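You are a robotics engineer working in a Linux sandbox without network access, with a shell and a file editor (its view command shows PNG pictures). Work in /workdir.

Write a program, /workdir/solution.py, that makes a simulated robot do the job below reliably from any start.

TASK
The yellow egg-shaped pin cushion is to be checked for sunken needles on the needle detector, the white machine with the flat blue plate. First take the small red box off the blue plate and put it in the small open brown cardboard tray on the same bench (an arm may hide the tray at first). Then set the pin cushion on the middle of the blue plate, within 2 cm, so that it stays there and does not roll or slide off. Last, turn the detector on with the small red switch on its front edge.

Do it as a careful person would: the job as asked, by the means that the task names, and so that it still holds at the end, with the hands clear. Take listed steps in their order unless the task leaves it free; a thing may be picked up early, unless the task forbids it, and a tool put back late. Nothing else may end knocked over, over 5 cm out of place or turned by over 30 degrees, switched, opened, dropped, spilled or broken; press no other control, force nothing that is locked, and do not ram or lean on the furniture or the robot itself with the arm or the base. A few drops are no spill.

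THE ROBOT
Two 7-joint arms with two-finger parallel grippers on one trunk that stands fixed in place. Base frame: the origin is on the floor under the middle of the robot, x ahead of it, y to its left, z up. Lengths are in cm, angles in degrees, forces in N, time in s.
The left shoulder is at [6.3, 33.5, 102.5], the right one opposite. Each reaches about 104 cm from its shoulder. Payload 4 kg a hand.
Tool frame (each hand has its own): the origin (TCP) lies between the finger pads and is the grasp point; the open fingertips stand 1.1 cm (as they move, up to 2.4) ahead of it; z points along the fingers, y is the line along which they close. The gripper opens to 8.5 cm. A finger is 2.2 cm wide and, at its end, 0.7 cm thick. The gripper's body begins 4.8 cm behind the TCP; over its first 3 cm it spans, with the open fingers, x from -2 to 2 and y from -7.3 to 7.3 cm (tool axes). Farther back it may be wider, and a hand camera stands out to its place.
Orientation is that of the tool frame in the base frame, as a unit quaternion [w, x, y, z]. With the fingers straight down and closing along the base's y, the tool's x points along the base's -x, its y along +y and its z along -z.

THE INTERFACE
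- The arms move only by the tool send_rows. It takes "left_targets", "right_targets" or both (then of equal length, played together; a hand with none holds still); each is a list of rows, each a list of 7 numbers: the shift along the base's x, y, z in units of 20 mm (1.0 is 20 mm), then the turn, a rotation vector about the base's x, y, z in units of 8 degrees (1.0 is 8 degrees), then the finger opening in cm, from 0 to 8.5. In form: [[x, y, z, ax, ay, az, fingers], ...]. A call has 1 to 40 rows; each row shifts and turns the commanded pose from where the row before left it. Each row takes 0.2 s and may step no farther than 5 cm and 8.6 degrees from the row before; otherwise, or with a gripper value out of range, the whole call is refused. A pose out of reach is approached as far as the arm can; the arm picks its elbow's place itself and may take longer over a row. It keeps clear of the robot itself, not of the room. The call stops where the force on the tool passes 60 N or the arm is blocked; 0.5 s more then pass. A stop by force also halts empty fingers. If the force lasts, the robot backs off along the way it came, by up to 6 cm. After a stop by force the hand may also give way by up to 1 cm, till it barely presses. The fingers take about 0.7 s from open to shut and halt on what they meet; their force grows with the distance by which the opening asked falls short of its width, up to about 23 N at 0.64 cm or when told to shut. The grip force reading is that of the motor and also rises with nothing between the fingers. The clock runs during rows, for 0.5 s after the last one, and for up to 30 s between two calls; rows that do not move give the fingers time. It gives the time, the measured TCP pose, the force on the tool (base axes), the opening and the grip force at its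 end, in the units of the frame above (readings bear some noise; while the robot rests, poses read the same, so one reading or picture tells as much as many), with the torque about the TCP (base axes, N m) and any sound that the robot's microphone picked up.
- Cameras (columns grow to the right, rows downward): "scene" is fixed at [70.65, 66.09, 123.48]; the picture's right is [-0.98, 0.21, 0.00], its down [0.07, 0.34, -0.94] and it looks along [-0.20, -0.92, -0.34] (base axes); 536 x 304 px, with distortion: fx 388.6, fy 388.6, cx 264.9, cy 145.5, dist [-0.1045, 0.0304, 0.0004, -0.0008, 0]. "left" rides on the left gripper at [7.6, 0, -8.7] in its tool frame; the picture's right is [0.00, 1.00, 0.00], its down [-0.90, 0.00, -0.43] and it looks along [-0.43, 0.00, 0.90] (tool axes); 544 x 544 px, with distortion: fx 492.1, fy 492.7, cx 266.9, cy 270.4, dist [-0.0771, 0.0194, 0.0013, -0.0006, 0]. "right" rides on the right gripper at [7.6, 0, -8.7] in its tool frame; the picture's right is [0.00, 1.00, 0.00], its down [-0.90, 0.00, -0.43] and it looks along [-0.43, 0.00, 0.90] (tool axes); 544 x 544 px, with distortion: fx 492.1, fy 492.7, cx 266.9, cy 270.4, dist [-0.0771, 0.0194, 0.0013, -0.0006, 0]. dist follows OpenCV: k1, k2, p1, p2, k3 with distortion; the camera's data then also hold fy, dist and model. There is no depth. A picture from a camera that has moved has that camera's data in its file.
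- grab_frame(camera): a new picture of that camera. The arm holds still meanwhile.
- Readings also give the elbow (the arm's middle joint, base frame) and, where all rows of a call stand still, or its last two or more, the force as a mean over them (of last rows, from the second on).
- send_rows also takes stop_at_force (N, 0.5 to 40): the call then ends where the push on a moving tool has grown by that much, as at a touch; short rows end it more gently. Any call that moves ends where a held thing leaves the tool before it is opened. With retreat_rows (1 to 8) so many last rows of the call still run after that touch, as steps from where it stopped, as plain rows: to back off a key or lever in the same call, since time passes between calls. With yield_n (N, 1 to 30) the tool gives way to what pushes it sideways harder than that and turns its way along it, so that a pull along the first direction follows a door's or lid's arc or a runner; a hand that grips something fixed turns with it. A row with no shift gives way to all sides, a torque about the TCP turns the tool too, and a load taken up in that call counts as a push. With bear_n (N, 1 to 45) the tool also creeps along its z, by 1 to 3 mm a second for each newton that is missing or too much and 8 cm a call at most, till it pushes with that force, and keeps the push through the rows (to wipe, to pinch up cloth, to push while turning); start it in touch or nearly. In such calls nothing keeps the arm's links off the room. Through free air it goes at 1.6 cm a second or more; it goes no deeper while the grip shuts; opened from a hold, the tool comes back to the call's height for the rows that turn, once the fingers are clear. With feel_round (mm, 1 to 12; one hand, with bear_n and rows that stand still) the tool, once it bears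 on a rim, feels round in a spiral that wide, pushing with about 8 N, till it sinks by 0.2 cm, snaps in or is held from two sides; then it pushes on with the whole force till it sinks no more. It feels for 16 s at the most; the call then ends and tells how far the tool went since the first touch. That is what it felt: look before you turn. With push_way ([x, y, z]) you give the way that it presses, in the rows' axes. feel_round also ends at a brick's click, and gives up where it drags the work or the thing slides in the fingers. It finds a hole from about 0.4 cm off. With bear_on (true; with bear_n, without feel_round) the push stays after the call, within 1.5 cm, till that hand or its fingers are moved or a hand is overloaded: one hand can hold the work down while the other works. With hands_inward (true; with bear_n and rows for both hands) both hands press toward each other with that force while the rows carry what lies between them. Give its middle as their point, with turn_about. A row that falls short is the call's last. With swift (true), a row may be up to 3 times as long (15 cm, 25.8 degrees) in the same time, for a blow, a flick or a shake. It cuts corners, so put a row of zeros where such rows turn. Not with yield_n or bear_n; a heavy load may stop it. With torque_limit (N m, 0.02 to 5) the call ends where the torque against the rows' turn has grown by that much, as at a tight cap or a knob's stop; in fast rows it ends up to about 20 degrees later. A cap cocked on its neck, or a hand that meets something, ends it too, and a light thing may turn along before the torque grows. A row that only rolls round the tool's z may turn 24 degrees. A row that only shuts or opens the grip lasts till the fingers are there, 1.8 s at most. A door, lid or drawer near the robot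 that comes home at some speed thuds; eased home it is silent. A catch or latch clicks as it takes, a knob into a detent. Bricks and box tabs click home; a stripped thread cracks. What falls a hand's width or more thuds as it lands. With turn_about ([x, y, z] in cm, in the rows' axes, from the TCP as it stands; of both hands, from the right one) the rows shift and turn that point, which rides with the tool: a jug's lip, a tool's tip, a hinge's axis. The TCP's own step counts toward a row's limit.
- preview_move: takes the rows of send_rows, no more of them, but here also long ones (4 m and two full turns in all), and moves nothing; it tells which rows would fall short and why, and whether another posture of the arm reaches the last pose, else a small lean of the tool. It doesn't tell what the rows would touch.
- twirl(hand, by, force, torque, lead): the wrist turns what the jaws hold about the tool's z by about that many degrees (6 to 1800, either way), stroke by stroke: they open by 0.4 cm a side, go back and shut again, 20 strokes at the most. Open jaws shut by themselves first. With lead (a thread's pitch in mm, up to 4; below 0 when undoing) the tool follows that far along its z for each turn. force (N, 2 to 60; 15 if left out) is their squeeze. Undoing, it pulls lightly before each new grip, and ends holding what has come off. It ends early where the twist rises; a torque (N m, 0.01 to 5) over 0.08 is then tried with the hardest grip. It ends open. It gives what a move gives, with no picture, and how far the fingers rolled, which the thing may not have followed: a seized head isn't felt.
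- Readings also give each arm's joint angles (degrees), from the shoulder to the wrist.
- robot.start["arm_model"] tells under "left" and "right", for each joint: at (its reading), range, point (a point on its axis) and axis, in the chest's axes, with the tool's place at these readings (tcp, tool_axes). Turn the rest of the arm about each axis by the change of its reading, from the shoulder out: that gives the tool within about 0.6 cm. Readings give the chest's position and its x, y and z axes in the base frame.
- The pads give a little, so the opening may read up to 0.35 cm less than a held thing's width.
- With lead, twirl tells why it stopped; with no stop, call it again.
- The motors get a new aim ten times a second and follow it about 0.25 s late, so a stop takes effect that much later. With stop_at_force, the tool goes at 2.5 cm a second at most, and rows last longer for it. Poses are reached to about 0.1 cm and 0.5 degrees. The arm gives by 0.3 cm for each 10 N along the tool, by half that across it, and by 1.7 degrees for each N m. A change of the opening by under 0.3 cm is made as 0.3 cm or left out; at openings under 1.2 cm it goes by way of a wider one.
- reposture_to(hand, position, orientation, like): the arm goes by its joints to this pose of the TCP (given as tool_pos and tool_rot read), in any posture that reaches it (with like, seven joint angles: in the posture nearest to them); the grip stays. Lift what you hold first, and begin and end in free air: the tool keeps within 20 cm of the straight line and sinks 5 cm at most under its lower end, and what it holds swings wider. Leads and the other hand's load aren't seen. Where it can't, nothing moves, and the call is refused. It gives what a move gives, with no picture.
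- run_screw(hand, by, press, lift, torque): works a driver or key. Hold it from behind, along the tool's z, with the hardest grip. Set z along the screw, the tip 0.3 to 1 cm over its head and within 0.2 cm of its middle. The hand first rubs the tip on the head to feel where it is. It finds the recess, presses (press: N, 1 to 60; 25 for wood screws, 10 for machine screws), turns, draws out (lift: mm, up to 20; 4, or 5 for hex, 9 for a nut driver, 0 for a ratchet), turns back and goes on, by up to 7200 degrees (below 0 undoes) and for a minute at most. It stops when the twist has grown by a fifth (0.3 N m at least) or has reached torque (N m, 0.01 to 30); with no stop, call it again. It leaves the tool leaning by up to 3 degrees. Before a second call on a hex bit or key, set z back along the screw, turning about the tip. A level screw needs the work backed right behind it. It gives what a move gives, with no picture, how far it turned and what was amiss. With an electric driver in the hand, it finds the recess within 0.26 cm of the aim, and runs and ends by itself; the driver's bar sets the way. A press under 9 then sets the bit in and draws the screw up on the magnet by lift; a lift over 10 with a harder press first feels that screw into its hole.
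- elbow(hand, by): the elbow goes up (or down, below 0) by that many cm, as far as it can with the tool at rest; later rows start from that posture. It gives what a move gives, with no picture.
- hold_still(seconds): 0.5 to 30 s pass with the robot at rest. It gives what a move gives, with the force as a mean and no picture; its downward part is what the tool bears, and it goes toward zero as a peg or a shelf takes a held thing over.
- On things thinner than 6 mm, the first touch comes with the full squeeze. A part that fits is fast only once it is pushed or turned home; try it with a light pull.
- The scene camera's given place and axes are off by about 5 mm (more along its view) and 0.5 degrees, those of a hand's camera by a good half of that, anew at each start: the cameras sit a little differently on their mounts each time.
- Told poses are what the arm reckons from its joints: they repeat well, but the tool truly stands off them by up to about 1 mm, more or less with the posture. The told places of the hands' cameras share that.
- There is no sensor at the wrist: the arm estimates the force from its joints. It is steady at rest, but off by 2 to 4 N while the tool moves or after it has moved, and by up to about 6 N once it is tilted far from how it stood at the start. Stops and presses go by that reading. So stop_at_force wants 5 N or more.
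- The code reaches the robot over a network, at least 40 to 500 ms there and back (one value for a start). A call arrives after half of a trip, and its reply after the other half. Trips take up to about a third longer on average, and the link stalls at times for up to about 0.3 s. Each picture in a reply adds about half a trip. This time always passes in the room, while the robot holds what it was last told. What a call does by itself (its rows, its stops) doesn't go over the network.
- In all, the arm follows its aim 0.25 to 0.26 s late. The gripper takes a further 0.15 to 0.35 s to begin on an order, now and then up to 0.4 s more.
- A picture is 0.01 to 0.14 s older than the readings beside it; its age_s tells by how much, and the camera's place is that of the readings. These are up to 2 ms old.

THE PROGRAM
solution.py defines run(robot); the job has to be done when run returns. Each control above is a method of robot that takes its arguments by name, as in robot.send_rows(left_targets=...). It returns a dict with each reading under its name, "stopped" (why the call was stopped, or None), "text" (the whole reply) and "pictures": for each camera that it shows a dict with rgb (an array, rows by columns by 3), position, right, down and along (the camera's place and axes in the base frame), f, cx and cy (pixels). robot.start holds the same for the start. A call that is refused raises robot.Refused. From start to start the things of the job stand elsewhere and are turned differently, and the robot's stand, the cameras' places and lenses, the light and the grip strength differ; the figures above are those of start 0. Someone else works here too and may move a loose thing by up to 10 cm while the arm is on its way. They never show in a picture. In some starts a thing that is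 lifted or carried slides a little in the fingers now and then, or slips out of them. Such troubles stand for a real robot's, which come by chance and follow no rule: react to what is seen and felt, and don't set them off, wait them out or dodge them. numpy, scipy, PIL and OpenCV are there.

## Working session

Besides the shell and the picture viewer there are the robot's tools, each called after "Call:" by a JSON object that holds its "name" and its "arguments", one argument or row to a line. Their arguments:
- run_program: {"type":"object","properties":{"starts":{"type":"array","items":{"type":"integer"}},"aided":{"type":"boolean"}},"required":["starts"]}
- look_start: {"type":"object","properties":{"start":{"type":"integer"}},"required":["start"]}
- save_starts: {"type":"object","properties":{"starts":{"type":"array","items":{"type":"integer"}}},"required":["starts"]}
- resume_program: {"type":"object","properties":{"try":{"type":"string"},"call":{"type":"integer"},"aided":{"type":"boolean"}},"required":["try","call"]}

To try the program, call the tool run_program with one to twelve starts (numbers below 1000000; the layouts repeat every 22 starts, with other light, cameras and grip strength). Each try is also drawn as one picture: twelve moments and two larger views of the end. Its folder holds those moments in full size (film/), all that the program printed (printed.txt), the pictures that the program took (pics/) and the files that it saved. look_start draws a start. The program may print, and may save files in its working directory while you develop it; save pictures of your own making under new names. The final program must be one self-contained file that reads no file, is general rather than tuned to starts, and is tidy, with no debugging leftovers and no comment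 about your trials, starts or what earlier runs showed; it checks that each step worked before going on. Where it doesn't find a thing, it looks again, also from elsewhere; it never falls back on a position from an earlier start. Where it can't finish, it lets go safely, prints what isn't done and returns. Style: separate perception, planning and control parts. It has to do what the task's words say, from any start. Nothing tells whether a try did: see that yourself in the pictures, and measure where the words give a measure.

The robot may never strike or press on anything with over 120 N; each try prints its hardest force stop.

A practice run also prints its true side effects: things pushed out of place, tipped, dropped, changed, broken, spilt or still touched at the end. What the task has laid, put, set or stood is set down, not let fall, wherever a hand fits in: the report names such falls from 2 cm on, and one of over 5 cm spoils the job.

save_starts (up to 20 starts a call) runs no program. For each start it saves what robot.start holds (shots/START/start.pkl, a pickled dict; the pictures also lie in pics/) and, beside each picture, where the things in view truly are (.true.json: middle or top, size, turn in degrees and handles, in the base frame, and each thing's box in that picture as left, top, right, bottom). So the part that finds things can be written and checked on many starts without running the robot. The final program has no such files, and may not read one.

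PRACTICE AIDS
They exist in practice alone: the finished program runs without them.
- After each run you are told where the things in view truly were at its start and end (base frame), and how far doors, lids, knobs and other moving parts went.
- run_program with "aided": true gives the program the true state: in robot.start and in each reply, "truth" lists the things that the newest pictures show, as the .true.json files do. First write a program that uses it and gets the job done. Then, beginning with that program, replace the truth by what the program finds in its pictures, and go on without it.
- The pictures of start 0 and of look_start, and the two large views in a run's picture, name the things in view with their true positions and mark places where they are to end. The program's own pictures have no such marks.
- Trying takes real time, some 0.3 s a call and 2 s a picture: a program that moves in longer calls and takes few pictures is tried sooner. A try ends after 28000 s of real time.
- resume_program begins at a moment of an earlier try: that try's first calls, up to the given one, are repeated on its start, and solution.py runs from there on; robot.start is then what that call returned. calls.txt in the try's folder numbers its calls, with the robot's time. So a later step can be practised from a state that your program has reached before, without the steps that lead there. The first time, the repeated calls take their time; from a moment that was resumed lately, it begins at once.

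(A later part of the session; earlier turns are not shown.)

View /workdir/v/a.png

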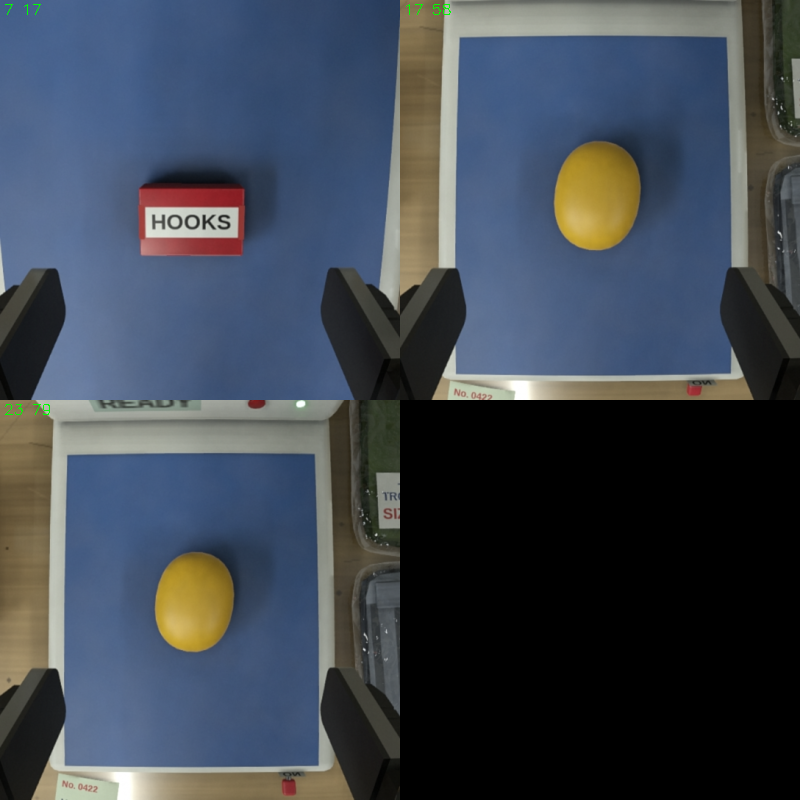

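```bash
cd /workdir && ls && wc -l dev/p*.py && cat dev/p1_head.py && cat dev/p4_ctrl.py
```

```text
__pycache__
brief.sh
build.sh
dev
geo.py
lg.sh
mont.py
pics
pl.sh
runs
sh.py
shots
solution.py
start0
stat.sh
summ.py
swiv.py
v
  111 dev/p1_head.py
  440 dev/p2_perc.py
  260 dev/p3_plan.py
  406 dev/p4_ctrl.py
   48 dev/p9_dev.py
 1265 total
"""Check the pin cushion on the needle detector.

The red box goes from the blue plate into the cardboard tray, the pin cushion onto the middle of
the plate, and the detector's toggle switch is turned up. The right arm does all of it, guided by
its hand camera. Lengths are in cm and angles in degrees, in the robot's base frame.
"""
from dataclasses import dataclass, replace
from itertools import product

import cv2
import numpy as np
from scipy.optimize import least_squares
from scipy.spatial.transform import Rotation

# ======================================================================================
# Shapes of the things and of the hand
# ======================================================================================

PLATE_SIZE = (31.0, 25.0)            # the blue area: front to back, side to side
PLATE_COVERED = 0.8                  # of its back edge, by the white housing
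PLATE_HEIGHT = 5.0                   # over the bench
BOX_SIZE = (6.0, 4.0, 2.2)
CUSHION_SIZE = (9.0, 7.0, 5.5)
CUSHION_EXPONENT = 2.3               # its outline is a little fuller than an ellipse
TRAY_SIZE = (17.0, 13.0, 5.0)
TRAY_FLOOR = 0.3
TRAY_WALL = 0.9                      # with the waves of its rim
WINDER_HEIGHT = 5.8                  # the orange machine beside the detector
LEVER_LENGTH = 2.2                   # from the switch's pivot to the middle of its cap
LEVER_SWING = 25.0                   # under the level when off, over it when on
CAP_WIDTH = 1.4
PIVOT_DEPTH = 2.2                    # under the plate's top

FULL_OPENING = 8.5
CAMERA_PLACE = np.array([7.6, 0.0, -8.7])      # tool frame
CAMERA_AXIS = np.array([-0.43, 0.0, 0.903])
UP = np.array([0.0, 0.0, 1.0])
CUBE = np.array(list(product((-0.5, 0.5), repeat=3)))


def heading(yaw):
    return np.array([np.cos(np.radians(yaw)), np.sin(np.radians(yaw)), 0.0])


def bearing(vector):
    return float(np.degrees(np.arctan2(vector[1], vector[0])))


def turn(axis, angle):
    return Rotation.from_euler(axis, angle, degrees=True)


def wrap(angle, period=360.0):
    return (angle + period / 2) % period - period / 2


def flat_distance(a, b):
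    return float(np.hypot(a[0] - b[0], a[1] - b[1]))


@dataclass(frozen=True)
class Block:
    """An upright cuboid whose first side runs along yaw."""
    centre: np.ndarray
    yaw: float
    size: tuple

    @property
    def top(self):
        return self.centre[2] + self.size[2] / 2

    @property
    def foot(self):
        return self.centre[2] - self.size[2] / 2

    def point(self, along, across, up=0.0):
        return self.centre + along * heading(self.yaw) + across * heading(self.yaw + 90) + up * UP

    def local(self, points):
        return (points - self.centre) @ np.array([heading(self.yaw), heading(self.yaw + 90), UP]).T

    def corners(self):
        return self.centre + turn('z', self.yaw).apply(CUBE * self.size)

    def covers(self, point, margin=0.0):
        return bool(np.all(np.abs(self.local(point)[:2]) <= np.array(self.size[:2]) / 2 + margin))

    def distance(self, points):
        """Signed distance from the block, taken as reaching down without end."""
        local = self.local(points)
        local[:, :2] = np.abs(local[:, :2])
        beyond = local - np.array(self.size) / 2
        return np.linalg.norm(np.maximum(beyond, 0), axis=1) + np.minimum(beyond.max(axis=1), 0)


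def fingertip(opening):
    """How far the fingertips stand ahead of the TCP: they swing forward as they close."""
    return 1.05 + 5.4 * (np.sqrt(1 - (opening / 11.43 - 0.092) ** 2) - 0.758)


def hand_parts(opening):
    """The hand as cuboids in the tool frame, each given by two opposite corners."""
    inner, tip = opening / 2, fingertip(opening)
    finger = [((-1.1, inner, tip - 3.7), (1.1, inner + 0.7, tip)),
              ((-1.0, inner, tip - 4.3), (1.0, inner + 1.4, tip - 0.55)),
              ((-2.0, inner, tip - 6.0), (2.0, inner + 1.4, tip - 3.6)),
              ((-0.8, inner, tip - 6.0), (0.8, inner + 3.0, tip - 4.1))]
    mirrored = [((a[0], -a[1], a[2]), (b[0], -b[1], b[2])) for a, b in finger]
    return [(np.array(a), np.array(b)) for a, b in finger + mirrored]


# ======================================================================================
# Control
# ======================================================================================

class Unfinished(Exception):
    """A step that could not be done."""


class Arm:
    """Moves one arm and keeps its latest readings."""

    def __init__(self, robot, side):
        self.robot, self.side, self.readings = robot, side, robot.start
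        self.kinematics = Kinematics(robot.start, side)
        self.calibration = Calibration()
        self.opening = min(self.read('opening'), FULL_OPENING)
        self.aim = self.measured()

    def read(self, name):
        return self.readings[f'{self.side}_{name}']

    def tool_rotation(self):
        return Rotation.from_quat(np.roll(self.read('tool_rot'), -1))

    def measured(self):
        _, closing, axis = self.tool_rotation().as_matrix().T
        yaw = wrap(bearing(closing) + 90)
        lean = float(np.degrees(np.arctan2(axis @ heading(yaw), -axis[2])))
        return Pose(np.array(self.read('tool_pos'), float), yaw, lean)

    def fly(self, pose):
        """Go by the joints, through free air, into the planned posture. False if that is not possible."""
        joints = self.kinematics.solve(pose)
        if joints is None:
            return False
        try:
            self.readings = self.robot.reposture_to(
                hand=self.side, position=pose.place.tolist(), like=joints.tolist(),
                orientation=np.roll(pose.rotation.as_quat(), 1).tolist())
        except self.robot.Refused:
            return False
        self.aim = self.measured()
        return not self.readings['stopped'] and np.linalg.norm(self.aim.place - pose.place) < 1.0

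    def send(self, rows, guard=None):
        limits = {'stop_at_force': guard} if guard else {}
        for first in range(0, len(rows), 40):
            self.readings = self.robot.send_rows(**{f'{self.side}_targets': rows[first:first + 40]}, **limits)
            if self.readings['stopped']:
                self.aim = self.measured()
                return False
        return True

    def follow(self, poses, guard=None):
        """Pass through closely spaced poses. False if the arm was stopped on the way."""
        rows = [[*((b.place - a.place) / 2).tolist(),
                 *((b.rotation * a.rotation.inv()).as_rotvec(degrees=True) / 8).tolist(), self.opening]
                for a, b in zip([self.aim, *poses], poses)]
        self.aim = poses[-1]
        return self.send(rows, guard)

    def line(self, pose, step=2.0, guard=None):
        """Go straight to the pose, `step` cm a row; with a guard, stop at a push of that many N."""
        swing = abs(pose.yaw - self.aim.yaw) + abs(pose.lean - self.aim.lean)
        count = int(max(np.linalg.norm(pose.place - self.aim.place) / step, swing / 5)) + 1
        return self.follow([self.aim.toward(pose, (i + 1) / count) for i in range(count)], guard)

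    def rise(self, height):
        """Go straight up; where that leads out of reach, draw back along the fingers instead."""
        ways = [self.aim.shifted(height * UP), self.aim.shifted(-height * self.aim.axis)]
        self.line(next((way for way in ways if self.kinematics.reaches(way)), ways[-1]), step=1.5)

    def fingers(self, *openings):
        self.opening = float(openings[-1])
        self.send([[0.0] * 6 + [float(opening)] for opening in (*openings, self.opening)])

    def squeezing(self):
        return self.read('finger_force') > 1.0

    def wait(self, seconds):
        self.readings = self.robot.hold_still(seconds=seconds)

    def look(self):
        picture = self.robot.grab_frame(camera=self.side)['pictures'][self.side]
        return View(picture, self.calibration, np.array(self.read('tool_pos')), self.tool_rotation(),
                    self.read('opening'))

    def look_at(self, target, distance, yaw=0.0, lean=27.0):
        """A view of the target; leans further or comes closer where the reach demands it."""
        for more_lean, share in ((0, 1.0), (8, 1.0), (8, 0.85), (18, 1.0), (28, 1.0), (-12, 1.0)):
            if self.fly(viewpoint(target, distance * share, yaw, lean + more_lean)):
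                return self.look()
        return None


class Job:
    """The steps of the task, each checked by sight before the next begins."""

    ATTEMPTS = 8
    COLOURS = {'box': 'red', 'cushion': 'yellow'}

    def __init__(self, robot):
        self.arm, self.other_arm = Arm(robot, 'right'), Arm(robot, 'left')
        self.bench = None
        self.held = None            # the Grasp, while a thing is in the hand
        self.failed_grasps = []

    # ---- looking round -------------------------------------------------------------------

    def prepare(self):
        """Put the idle arm out of the way, find the detector and calibrate the camera on it."""
        idle, arm = self.other_arm, self.arm
        if idle.aim.place[1] < idle.kinematics.shoulder[1] - 10:
            rests = [Pose(idle.kinematics.shoulder + shift, 0.0, 0.0) for shift in ([26, -5, 10], [32, -5, 14])]
            if not any(idle.fly(rest) for rest in rests):
                raise Unfinished('the left arm cannot be moved out of the way')
        if arm.opening < FULL_OPENING - 0.3:
            arm.fingers(FULL_OPENING)
        for shift, yaw in (([42, 0, 12], -5), ([42, 18, 12], 15), ([44, -4, 12], -25), ([38, 34, 12], 35)):
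            if not arm.fly(Pose(arm.kinematics.shoulder + shift, yaw, 45.0)):
                continue
            first = arm.look()
            if plate := find_plate(first):
                break
        else:
            raise Unfinished('the blue plate was not found')
        views = [first] + [arm.look_at(plate.point(along, across), distance, plate.yaw + yaw, lean)
                           for along, across, distance, yaw, lean in
                           ((-6, -2, 33, -80, 35), (-5, 0, 34, 0, 24), (-8, 2, 30, 80, 16))]
        views = [view for view in views if view]
        self.bench = Bench(calibrate(views, plate))
        for view in views:
            self.bench.update(view)

    def shows(self, name, target, distance, yaw=0.0, lean=27.0):
        view = self.arm.look_at(target, distance, yaw, lean)
        return view is not None and name in self.bench.update(view)

    def locate(self, name):
        """Look for a thing where it was last, then over the bench, and finish with a look from above."""
        plate, last = self.bench.plate, getattr(self.bench, name)
        lookouts = [(last.centre, 33, 0, 27)] if last else []
        lookouts += [(plate.point(along, across), distance, yaw, lean) for along, across, distance, yaw, lean in
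                     ((-11, 30, 40, 0, 28), (-2, 2, 40, 0, 30), (-10, 16, 42, 0, 40), (-12, 48, 40, 20, 32),
                      (6, 26, 42, 10, 45), (-6, -20, 38, -45, 42), (-12, 32, 36, -40, 45), (-8, 24, 36, 60, 45))]
        for target, distance, yaw, lean in lookouts:
            found = self.shows(name, target, distance, yaw, lean)
            for _ in range(3):
                if not found:
                    break
                thing = getattr(self.bench, name)
                if flat_distance(thing.centre, target) < 4.0 and lean < 30:
                    return thing
                target, lean = thing.centre, 27
                found = self.shows(name, target, 33)
        raise Unfinished(f'the {name} was not found')

    def agrees(self, name, grasp):
        """How well a new picture shows the thing where it belongs between the fingers."""
        thing = grasp.thing
        shape = CUBE if name == 'box' else CUSHION_SURFACE / CUSHION_SIZE
        points = thing.centre + turn('z', thing.yaw).apply(shape * thing.size)
        return agreement(self.arm.look(), self.COLOURS[name], grasp.carried(self.arm.measured(), points))

    # ---- picking up and setting down -----------------------------------------------------

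    def hover(self, name):
        """Come over the thing until a close look bears out the planned grasp. Returns it or None."""
        arm = self.arm
        for looks in range(5):
            grasp = plan_grasp(name, self.bench, arm.kinematics, arm.aim.yaw, self.failed_grasps)
            if grasp is None:
                print(f'No free grasp on the {name}.')
                return None
            above = grasp.pose.shifted(HOVER * UP)
            if looks and np.linalg.norm(above.place - arm.aim.place) < 2.0 and abs(above.yaw - arm.aim.yaw) < 30:
                if abs(grasp.opening - arm.opening) > 0.05:
                    arm.fingers(grasp.opening)
                return grasp if arm.line(above) else None
            if not arm.fly(above):
                self.failed_grasps.append(grasp.pose)
                return None
            thing = FINDERS[name](arm.look(), self.bench)
            if thing is None:
                return None
            setattr(self.bench, name, thing)
        return None

    def pick(self, name):
        """Close the fingers on the thing. On failure the empty hand is back in the air."""
        arm, grasp = self.arm, self.hover(name)
        if grasp is None:
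            return False
        arm.line(grasp.pose, step=0.6, guard=8)
        if arm.aim.place[2] > grasp.pose.place[2] + 0.5:
            print(f'The hand met something on its way down to the {name}.')
            self.failed_grasps.append(grasp.pose)
        elif self.agrees(name, grasp) < 0.7:
            print(f'The {name} is no longer between the fingers.')
        else:
            arm.fingers(*np.linspace(min(grasp.width + 0.3, grasp.opening), grasp.squeeze, 3))
            if arm.squeezing():
                self.held = grasp
                return True
            print(f'The fingers closed without taking the {name}.')
            self.failed_grasps.append(grasp.pose)
            arm.fingers(grasp.opening)
        arm.line(grasp.pose.shifted(HOVER * UP), step=1.5)
        return False

    def still_held(self, name):
        if not self.arm.squeezing():
            print(f'The {name} slipped out of the fingers.')
            self.held = None
        return self.held is not None

    def carry(self, name, pose, step):
        """Move with the thing in the hand. False if it was lost or the way is blocked."""
        for _ in range(3):
            arrived = self.arm.line(pose, step)
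            if not self.still_held(name):
                return False
            if arrived:
                return True
        return False

    def look_past_box(self):
        view, box = self.arm.look(), self.held.thing
        view.hide(self.held.carried(self.arm.measured(), replace(box, size=np.add(box.size, 1.2)).corners()))
        return view

    def tray_confirmed(self):
        """True if the tray is still under the held box. In doubt, find it anew from higher up."""
        arm, known, start = self.arm, self.bench.tray, self.arm.aim
        if shows_tray(self.look_past_box(), known):
            return True
        for ahead, aside, height in ((-7, 0, 14), (-9, 0, 21), (-9, 9, 21), (-9, -9, 21), (2, 0, 21), (-18, 0, 21)):
            pose = start.shifted(turn('z', start.yaw).apply([ahead, aside, height]))
            if not arm.kinematics.reaches(pose):
                continue
            if not self.carry('box', pose, 1.5):
                return False
            if tray := find_tray(self.look_past_box(), self.bench):
                self.bench.tray = tray
                return flat_distance(tray.centre, known.centre) < 1.0 and self.carry('box', start, 1.5)
        raise Unfinished('the tray was lost from sight')

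    def lower(self, pose):
        """Lower the held thing until it is felt to stand. Returns how far over `pose` that was."""
        arm = self.arm
        if arm.aim.place[2] > pose.place[2] + 2.0:
            arm.line(pose.shifted(1.8 * UP), step=0.5, guard=7)
        for _ in range(4):
            before = arm.aim.place[2]
            arm.line(pose.shifted(-0.7 * UP), step=0.15, guard=6)
            if arm.aim.place[2] < pose.place[2] + 0.4 or before - arm.aim.place[2] < 0.3:
                break
        return arm.aim.place[2] - pose.place[2]

    def release(self):
        arm, grasp = self.arm, self.held
        arm.fingers(*np.linspace(arm.opening, grasp.opening, 5)[1:])
        self.held = None

    def deliver(self, name):
        """Take the held thing to its goal and set it down there. False if it was lost on the way."""
        arm, grasp = self.arm, self.held
        for _ in range(6):
            goal = plan_release(name, grasp, self.bench, arm.kinematics)
            if goal is None:
                raise Unfinished(f'there is no way to set the {name} down')
            height = carry_height(name, grasp, goal, self.bench) if grasp.firm else goal.place[2] + 0.5
            if not (self.carry(name, arm.aim.at_height(max(height, arm.aim.place[2])), 0.8)
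                    and self.carry(name, goal.at_height(height), 1.8 if grasp.firm else 0.5)):
                break
            if name == 'box' and not self.tray_confirmed():
                if self.held:
                    continue
                break
            short = self.lower(goal)
            if not self.still_held(name):
                return arm.aim.place[2] < goal.place[2] + 1.5
            if name == 'cushion' or short < 2.5:
                self.release()
                return grasp.firm
        if self.held:
            raise Unfinished(f'the way for the {name} is blocked')
        return False

    def withdraw(self):
        self.arm.rise(HOVER)
        if self.arm.opening < FULL_OPENING:
            self.arm.fingers(FULL_OPENING)

    def in_place(self, name, tolerance):
        """Whether a fresh look finds the thing at rest at its goal."""
        thing = self.locate(name)
        if name == 'box':
            tray = self.bench.tray
            return all(tray.covers(corner, 0.3) for corner in thing.corners()) and thing.foot < tray.foot + 1.5
        self.arm.wait(1.5)
        again = find_cushion(self.arm.look(), self.bench)
        return (again is not None and flat_distance(again.centre, thing.centre) < 0.25
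                and flat_distance(again.centre, self.bench.goal) < tolerance)

    def transfer(self, name):
        """Bring the box or the cushion to its goal, starting over wherever a step fails."""
        self.failed_grasps = []
        self.locate(name)
        for attempt in range(self.ATTEMPTS):
            set_down = False
            if self.pick(name):
                set_down = self.deliver(name)
                self.withdraw()
                if set_down:
                    goal = self.bench.tray if name == 'box' else self.bench.plate
                    setattr(self.bench, name, replace(getattr(self.bench, name), centre=goal.centre))
            elif self.arm.opening < FULL_OPENING:
                self.arm.fingers(FULL_OPENING)
            last = attempt == self.ATTEMPTS - 1
            if not (set_down or last):
                self.locate(name)
            elif self.in_place(name, 1.0 if attempt < 4 else 1.5):
                return
        raise Unfinished(f'the {name} could not be brought to its place')

    # ---- the steps -----------------------------------------------------------------------

    def move_box(self):
        self.locate('tray')
        self.transfer('box')

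    def place_cushion(self):
        self.transfer('cushion')

    def read_switch(self, near):
        """The cap's place and the lever's state, from one slanting view and one from above."""
        plate = self.bench.plate
        for yaw, distance in ((-55, 27), (-85, 30), (-40, 34)):
            views = [self.arm.look_at(near, distance, plate.yaw + yaw, 52),
                     self.arm.look_at(near, distance - 4, plate.yaw, 18)]
            if switch := find_switch([view for view in views if view], plate):
                return switch
        raise Unfinished('the switch was not found')

    def turn_lever(self, arc, hard):
        """Pinch the switch's cap, take it along the arc, let go and back away."""
        arm = self.arm
        before = arc[0].shifted(-9.0 * arc[0].axis)
        arm.fingers(CAP_WIDTH + 1.8)
        if arm.fly(before):
            if arm.line(arc[0], step=0.5, guard=8):
                arm.fingers(CAP_WIDTH + 0.6, CAP_WIDTH - 0.2)
                if hard or arm.read('finger_force') < 12:
                    arm.fingers(0.0)
                arm.follow(arc[1:], guard=22)
                arm.fingers(CAP_WIDTH + 1.8)
            arm.line(arm.aim.shifted(2.0 * UP - 1.0 * heading(before.yaw)), step=0.8)
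            arm.line(replace(before, lean=10.0).shifted(2.0 * UP))
        arm.fingers(FULL_OPENING)

    def switch_on(self):
        cap = self.bench.plate.point(-PLATE_SIZE[0] / 2 - 3.0, -5.0, -PIVOT_DEPTH)
        for attempt in range(self.ATTEMPTS + 1):
            cap, is_on = self.read_switch(cap)
            if is_on:
                return
            if attempt < self.ATTEMPTS:
                self.turn_lever(plan_switching(cap, self.bench.plate), hard=attempt % 2)
        raise Unfinished('the switch did not stay up')

    def check_cushion(self):
        if not self.in_place('cushion', 1.6):
            self.transfer('cushion')

    def let_go(self):
        """Stand a held thing on whatever is under it and take the hand clear."""
        arm = self.arm
        if self.held:
            foot = np.array([*arm.aim.place[:2], self.bench.level])
            self.lower(arm.aim.at_height(self.held.holding_at(foot, arm.aim.yaw).place[2]))
            self.release()
            self.withdraw()
        elif self.bench and arm.aim.place[2] < self.bench.plate.top + HOVER:
            arm.fingers(max(arm.opening, 3.2))
            arm.rise(HOVER)


def run(robot):
    job = Job(robot)
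    steps = [('find the detector', job.prepare),
             ('put the red box in the tray', job.move_box),
             ('set the pin cushion on the middle of the plate', job.place_cushion),
             ('turn the detector on', job.switch_on),
             ('make sure that the pin cushion has stayed in place', job.check_cushion)]
    for index, (words, step) in enumerate(steps):
        try:
            step()
        except (Unfinished, robot.Refused) as reason:
            print(f'Stopped: {reason}. Not done: ' + '; '.join(words for words, _ in steps[index:]) + '.')
            try:
                job.let_go()
            except robot.Refused as refusal:
                print(f'The hand could not be taken clear: {refusal}')
            return
        print(f'Done: {words}.')
```

```bash
cd /workdir && cat dev/p3_plan.py && cat build.sh && cat dev/p9_dev.py
```

```text
# ======================================================================================
# Planning
# ======================================================================================

HOVER = 10.0             # height over a grasp from which the last look is taken
CARRY_GAP = 2.5          # under a carried thing
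ELBOW_INWARD = {'right': 20.0, 'left': 0.0}    # keeps the working elbow off what stands beside the robot


@dataclass(frozen=True)
class Pose:
    """A tool pose. The camera faces yaw; the fingers point down, swung toward yaw by lean."""
    place: np.ndarray
    yaw: float
    lean: float

    @property
    def rotation(self):
        return turn('z', self.yaw) * turn('y', -self.lean) * turn('x', 180)

    @property
    def axis(self):
        return self.rotation.apply(UP)

    def shifted(self, shift):
        return replace(self, place=self.place + shift)

    def at_height(self, height):
        return self.shifted((height - self.place[2]) * UP)

    def toward(self, other, share):
        return Pose(*(a + (b - a) * share for a, b in
                      ((self.place, other.place), (self.yaw, other.yaw), (self.lean, other.lean))))


def viewpoint(target, distance, yaw=0.0, lean=27.0):
    """The pose from which the hand camera looks at the target."""
    pose = Pose(np.asarray(target, float), yaw, lean)
    return pose.shifted(-pose.rotation.apply(CAMERA_PLACE + CAMERA_AXIS * distance))


class Kinematics:
    """Joint angles for tool poses, from the robot's own arm model."""

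    def __init__(self, start, side):
        model = start['arm_model'][side]
        self.zero, self.axes = np.array(model['at']), np.array(model['axis'])
        self.points = np.array([*model['point'], model['tcp']]) + start['chest position']
        self.tool = Rotation.from_matrix(np.array(model['tool_axes']).T)
        self.low, self.high = (np.array(model['range']) + [12, -6]).T
        self.mirror = 1 if side == 'right' else -1
        self.inward = ELBOW_INWARD[side]
        self.shoulder = self.points[1]
        self.wrist_length = np.linalg.norm(self.points[-1] - self.points[5])

    def forward(self, joints):
        turns = Rotation.from_rotvec(self.axes * (joints - self.zero)[:, None], degrees=True).as_matrix()
        total, points = np.eye(3), [self.points[0]]
        for step, link in zip(turns, np.diff(self.points, axis=0)):
            total = total @ step
            points.append(points[-1] + total @ link)
        return points, Rotation.from_matrix(total) * self.tool

    def solve(self, pose):
        """The posture for this pose, or None if it is out of reach."""
        reach = pose.place - pose.axis * self.wrist_length - self.shoulder
        left = heading(bearing(reach) + 90)
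        up = np.cross(reach, left) / np.linalg.norm(reach)
        inverse = pose.rotation.inv()

        def misfit(joints):
            points, rotation = self.forward(joints)
            upper_arm = points[3] - points[1]
            swing = np.degrees(np.arctan2(upper_arm @ left, upper_arm @ up)) - self.mirror * self.inward
            return np.r_[points[-1] - pose.place, (rotation * inverse).as_rotvec() * 40, 0.02 * swing]

        guess = [self.mirror * bearing(reach) + self.inward, 25, self.inward, 80, 0, 60,
                 self.mirror * (pose.yaw - bearing(reach))]
        fit = least_squares(misfit, np.clip(guess, self.low + 1, self.high - 1),
                            bounds=(self.low, self.high), max_nfev=60)
        return fit.x if np.linalg.norm(fit.fun[:6]) < 0.1 and abs(fit.fun[6]) < 0.3 else None

    def reaches(self, *poses):
        return all(self.solve(pose) is not None for pose in poses)


def hand_points(*openings):
    """Points spread over the fingers at these openings, the gripper's body and the camera."""
    parts = [part for opening in openings for part in hand_parts(opening)]
    parts += [((-2.0, -7.3, -7.8), (2.0, 7.3, -4.8)), ((-4.0, -7.3, -12.0), (4.0, 7.3, -7.8)),
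              (CAMERA_PLACE - 2.5, CAMERA_PLACE + 1.5)]
    clouds = []
    for a, b in parts:
        spacing = 0.6 if np.abs(np.subtract(b, a)).max() < 5 else 1.5
        ticks = [np.linspace(p, q, int(abs(q - p) / spacing) + 2) for p, q in zip(a, b)]
        clouds.append(np.stack(np.meshgrid(*ticks), axis=-1).reshape(-1, 3))
    return np.vstack(clouds)


def clearance(points, obstacles):
    return min((block.distance(points).min() for block in obstacles), default=np.inf)


@dataclass(frozen=True)
class Grasp:
    """How the hand takes a thing, and so how it then holds it."""
    thing: Block
    pose: Pose
    opening: float       # to go round the thing
    width: float         # where the fingers meet it
    squeeze: float       # to hold it
    firm: bool = True    # good enough to carry the thing, not only to move it aside

    def holding_at(self, foot, yaw):
        """The pose in which the held thing stands on this point."""
        offset = self.pose.place - self.thing.point(0, 0, -self.thing.size[2] / 2)
        return Pose(foot + turn('z', yaw - self.pose.yaw).apply(offset), yaw, self.pose.lean)

    def carried(self, pose, points):
        """Where points of the thing are once the hand has come to this pose."""
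        return pose.place + (pose.rotation * self.pose.rotation.inv()).apply(points - self.pose.place)

    def clearance(self, pose, obstacles, level):
        points = pose.place + pose.rotation.apply(hand_points(self.opening, self.width, self.squeeze))
        return clearance(points, [block for block in obstacles if block.top > level + 0.5])


def grasp_pose(thing, yaw, lean, height, narrowest):
    """A pose aimed through the thing's middle, with the TCP at this height if the tips allow it."""
    sine, cosine = np.sin(np.radians(lean)), np.cos(np.radians(lean))
    height = max(height, thing.foot + 0.45 + fingertip(narrowest) * cosine + 1.1 * sine)
    pose = Pose(thing.centre, wrap(yaw), lean)
    return pose.shifted(-pose.axis * (height - thing.centre[2]) / cosine)


def box_grasps(box):
    """Grasps across either pair of upright faces, each with its cost."""
    for quarter, lean in product(range(4), (5, 16, 24, 32, 40)):
        width = box.size[1 - quarter % 2]
        pose = grasp_pose(box, box.yaw + 90 * quarter, lean, box.centre[2] + 0.5, width)
        for room in (2.5, 1.2):
            cost = 0.02 * abs(lean - 16) + 0.3 * (room < 2)
            yield cost, Grasp(box, pose, min(width + room, FULL_OPENING), width, width - 0.8)


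def cushion_grasps(cushion):
    """Grasps across the cushion's waist, and a shallow one over its ends for when it lies at a wall."""
    long, wide, high = cushion.size
    dual = CUSHION_EXPONENT / (CUSHION_EXPONENT - 1)
    for half, skew, lean, raised in product((0, 180), (0, -12, 12, -24, 24, -36, 36), (15, 23, 32), (-0.4, 0.3, 1.0)):
        yaw, width = cushion.yaw + half + skew, np.linalg.norm(heading(skew)[:2] * [wide, long], dual)
        slack = (FULL_OPENING - width) / 2
        for aside, opening in ((0, FULL_OPENING), (0, width + 0.6), *((shift * sign, FULL_OPENING)
                               for shift in (slack - 0.2, slack + 0.3) for sign in (-1, 1))):
            centred = replace(cushion, centre=cushion.centre + aside * heading(yaw + 90))
            pose = grasp_pose(centred, yaw, lean, cushion.centre[2] + raised, width - 0.5)
            room = (opening - width) / 2 - abs(aside)
            cost = 0.03 * (lean - 15) + 0.02 * abs(skew) + 0.6 * raised + 0.6 * (1.0 - room) + 0.5 * (room < 0)
            yield cost, Grasp(centred, pose, min(opening, FULL_OPENING), width, (wide + width) / 2 - 2.2)
    for yaw, lean in product((-90, 90, -65, 65, -115, 115), (0, 15, 25)):
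        height = cushion.centre[2] + 0.22 * high + fingertip(FULL_OPENING) * np.cos(np.radians(lean))
        pose = grasp_pose(cushion, cushion.yaw + yaw, lean, height, 7.0)
        cost = 3.5 + 0.02 * lean + 0.02 * abs(abs(yaw) - 90)
        yield cost, Grasp(cushion, pose, FULL_OPENING, FULL_OPENING, 7.0, firm=False)


def crowding(gap):
    """Cost of passing an obstacle this closely."""
    return 1.5 * max(0.0, 0.9 - gap) + 8.0 * max(0.0, 0.25 - gap)


def plan_grasp(name, bench, kinematics, hand_yaw, failed):
    """The cheapest grasp that is clear of the neighbours and in reach, here and at its goal."""
    thing, obstacles = getattr(bench, name), bench.obstacles(without=name)
    ahead = bearing(thing.centre - kinematics.shoulder)
    ranked = []
    for cost, grasp in box_grasps(thing) if name == 'box' else cushion_grasps(thing):
        pose = grasp.pose
        if abs(pose.yaw - ahead) > 125:
            continue
        gap = grasp.clearance(pose, obstacles, thing.foot)
        cost += crowding(gap) + 0.002 * abs(pose.yaw - ahead) + 0.002 * abs(pose.yaw - hand_yaw)
        cost += sum(1.0 for old in failed
                    if flat_distance(old.place, pose.place) < 1.5 and abs(wrap(old.yaw - pose.yaw, 180)) < 8)
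        if gap > -0.3:
            ranked.append((cost, grasp))
    for _, grasp in sorted(ranked, key=lambda entry: entry[0])[:60]:
        if (kinematics.reaches(grasp.pose.shifted(HOVER * UP), grasp.pose)
                and plan_release(name, grasp, bench, kinematics)):
            return grasp
    return None


def roomy_places(cushion, bench):
    """Points to which a hemmed-in cushion can be slid; the more room beside its waist, the cheaper."""
    walls = [block for block in bench.obstacles(without='cushion') if block.top > cushion.foot + 0.5]
    long, wide, high = np.divide(cushion.size, 2)
    girth = np.array([cushion.point(long * x, wide * y) for x, y, _ in map(heading, range(0, 360, 15))])
    waist = np.array([cushion.point(along, across) for along in (-1.5, 1.5) for across in (-wide, wide)])
    tightest = min(clearance(girth, walls), 0.3) - 0.25
    for direction in range(0, 360, 15):
        for distance in range(1, 15):
            shift = distance * heading(direction)
            foot = cushion.point(0, 0, -high) + shift
            if clearance(girth + shift, walls) < tightest or bench.level_at(foot) != bench.level_at(cushion.centre):
                break
            near_edge = max(0.0, -bench.plate.local(foot)[0] - PLATE_SIZE[0] / 2 - 4.0)
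            yield 0.06 * distance + 0.6 * near_edge - min(clearance(waist + shift, walls), 3.4), foot


def release_places(name, grasp, bench, ahead):
    """Points on which the held thing may be stood, each with a cost and a tool yaw."""
    if name == 'box':
        floor = bench.tray.point(0, 0, TRAY_FLOOR - TRAY_SIZE[2] / 2)
        return [(0.0, floor, wrap(bench.tray.yaw + 90 * quarter)) for quarter in range(4)]
    if grasp.firm:
        return [(0.01 * abs(skew), bench.goal, ahead + skew) for skew in (0, 20, -20, 40)]
    places = sorted(roomy_places(grasp.thing, bench), key=lambda entry: entry[0])
    return [(cost, foot, grasp.pose.yaw) for cost, foot in places[:30]]


def plan_release(name, grasp, bench, kinematics):
    """The pose in which to let go of the thing, or None."""
    goal = bench.tray if name == 'box' else bench.plate if grasp.firm else grasp.thing
    ahead = bearing(goal.centre - kinematics.shoulder)
    ranked = []
    for cost, foot, yaw in release_places(name, grasp, bench, ahead):
        pose = grasp.holding_at(foot, yaw)
        gap = grasp.clearance(pose, bench.obstacles(without=name), foot[2])
        if abs(yaw - ahead) <= 125 and gap > 0:
            ranked.append((cost + crowding(gap - 0.6) + 0.002 * abs(yaw - grasp.pose.yaw), pose))
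    for _, pose in sorted(ranked, key=lambda entry: entry[0])[:6]:
        if kinematics.reaches(pose.shifted(HOVER * UP), pose):
            return pose
    return None


def carry_height(name, grasp, goal, bench):
    """The TCP height at which the held thing passes over everything near the straight way."""
    way = np.linspace(grasp.pose.place, goal.place, 25) * [1, 1, 0]
    tops = [block.top for block in bench.obstacles(without=name) if block.distance(way).min() < 6.0]
    hanging = grasp.pose.place[2] - grasp.thing.foot
    return max(grasp.pose.place[2], goal.place[2], max(tops, default=0) + hanging) + CARRY_GAP


def plan_switching(cap, plate):
    """Poses of a hand that pinches the cap and turns with the lever about its pivot.

    A pinched cap cannot swivel between the pads, so a hand that only rose would lift the machine.
    """
    first_lean, sweep = 28.0, 2 * LEVER_SWING - 1
    inward, sideways = heading(plate.yaw), heading(plate.yaw + 90)
    swing = np.radians(LEVER_SWING)
    pivot = cap + LEVER_LENGTH * (np.cos(swing) * inward + np.sin(swing) * UP)
    pinch = Pose(cap, plate.yaw, first_lean)
    pinch = pinch.shifted(pinch.rotation.apply([-0.15, 0, 0.65 - fingertip(CAP_WIDTH)]))
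    return [Pose(pivot + Rotation.from_rotvec(sideways * angle, degrees=True).apply(pinch.place - pivot),
                 plate.yaw, first_lean - angle) for angle in np.linspace(0, sweep, 17)]


cd /workdir
if [ "$1" = final ]; then cat dev/p1_head.py dev/p2_perc.py dev/p3_plan.py dev/p4_ctrl.py | grep -v 'DBG.append' > solution.py
else cat dev/p1_head.py dev/p2_perc.py dev/p3_plan.py dev/p4_ctrl.py dev/p9_dev.py $1 > solution.py; fi
python3 -m py_compile solution.py

import pickle, time
DBG=[]; SHOTS=[]
np.set_printoptions(precision=2,suppress=True,linewidth=200)
_run=run
import builtins
_LOG=[]
def print(*a,**k):
    t=' '.join(str(x) for x in a); _LOG.append(t)
    if t.startswith(('The ','No ','Stopped','REFUSED','PLATE')): builtins.print(t)
def _fmt(r):
    if isinstance(r,Block): return f"B{r.centre} {r.yaw:.0f} {np.round(r.size,1)}"
    if isinstance(r,Pose): return f"P{r.place} {r.yaw:.0f} {r.lean:.0f}"
    if isinstance(r,Grasp): return f"G {_fmt(r.pose)} op {r.opening:.1f} w {r.width:.1f} firm {r.firm}"
    if isinstance(r,float): return f"{r:.2f}"
    return str(r)
def _trace(owner,name,is_dict=False):
    f=owner[name] if is_dict else getattr(owner,name)
    def g(*a,**k):
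        r=f(*a,**k)
        if r is not None or name in('plan_grasp','find_switch'): print('   ',name,_fmt(r),DBG[-1] if name in('find_tray','shows_tray','tray','find_switch') and DBG else '')
        return r
    if is_dict: owner[name]=g
    else: setattr(owner,name,g)
class _Robot:
    def __init__(s,r): s.r=r; s.start=r.start; s.Refused=r.Refused; s.n=0; s.last=r.start
    def __getattr__(s,name):
        f=getattr(s.r,name)
        def g(**k):
            try: l=f(**k)
            except s.Refused as e: print('REFUSED',name,e); raise
            s.n+=1
            if name=='grab_frame':
                a=s.last; tr=l.get('truth',[])
                SHOTS.append(dict(tag=str(s.n),pic=l['pictures'][k['camera']],truth=tr,pos=np.array(a['right_tool_pos']),rot=np.roll(a['right_tool_rot'],-1),open=a['right_opening']))
                print(f'{s.n} PIC{len(SHOTS)-1}',*[f"{t['name'].split()[-1]}{t['centre']}{t.get('yaw',t.get('now'))}/{t.get('tilt','')}" for t in tr if 'centre' in t and t['name'] in('hook box','pin cushion','bits tray','needle detector power switch')])
            else:
                s.last=l
                extra=[x for x in l['text'].split('\n') if not x.startswith(('left_','right_','chest','time_s','right joints','left joints','stop'))]
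                print(s.n,name[:4],l['time_s'],l['right_tool_pos'],'F',l['right_ft_force'],'op',l['right_opening'],l['right_finger_force'],'E',np.round(l['right_elbow']),('STOP '+l['stopped'][:130]) if l['stopped'] else '',extra or '')
            return l
        return g
def run(robot):
    G=globals()
    for n in ('find_tray','shows_tray','plan_grasp','find_switch','calibrate','agreement'): _trace(G,n,True)
    for n in list(FINDERS): _trace(FINDERS,n,True)
    try: _run(_Robot(robot))
    finally: pickle.dump(SHOTS,open('shots.pkl','wb')); open('log.txt','w').write('\n'.join(_LOG)+'\n')
```

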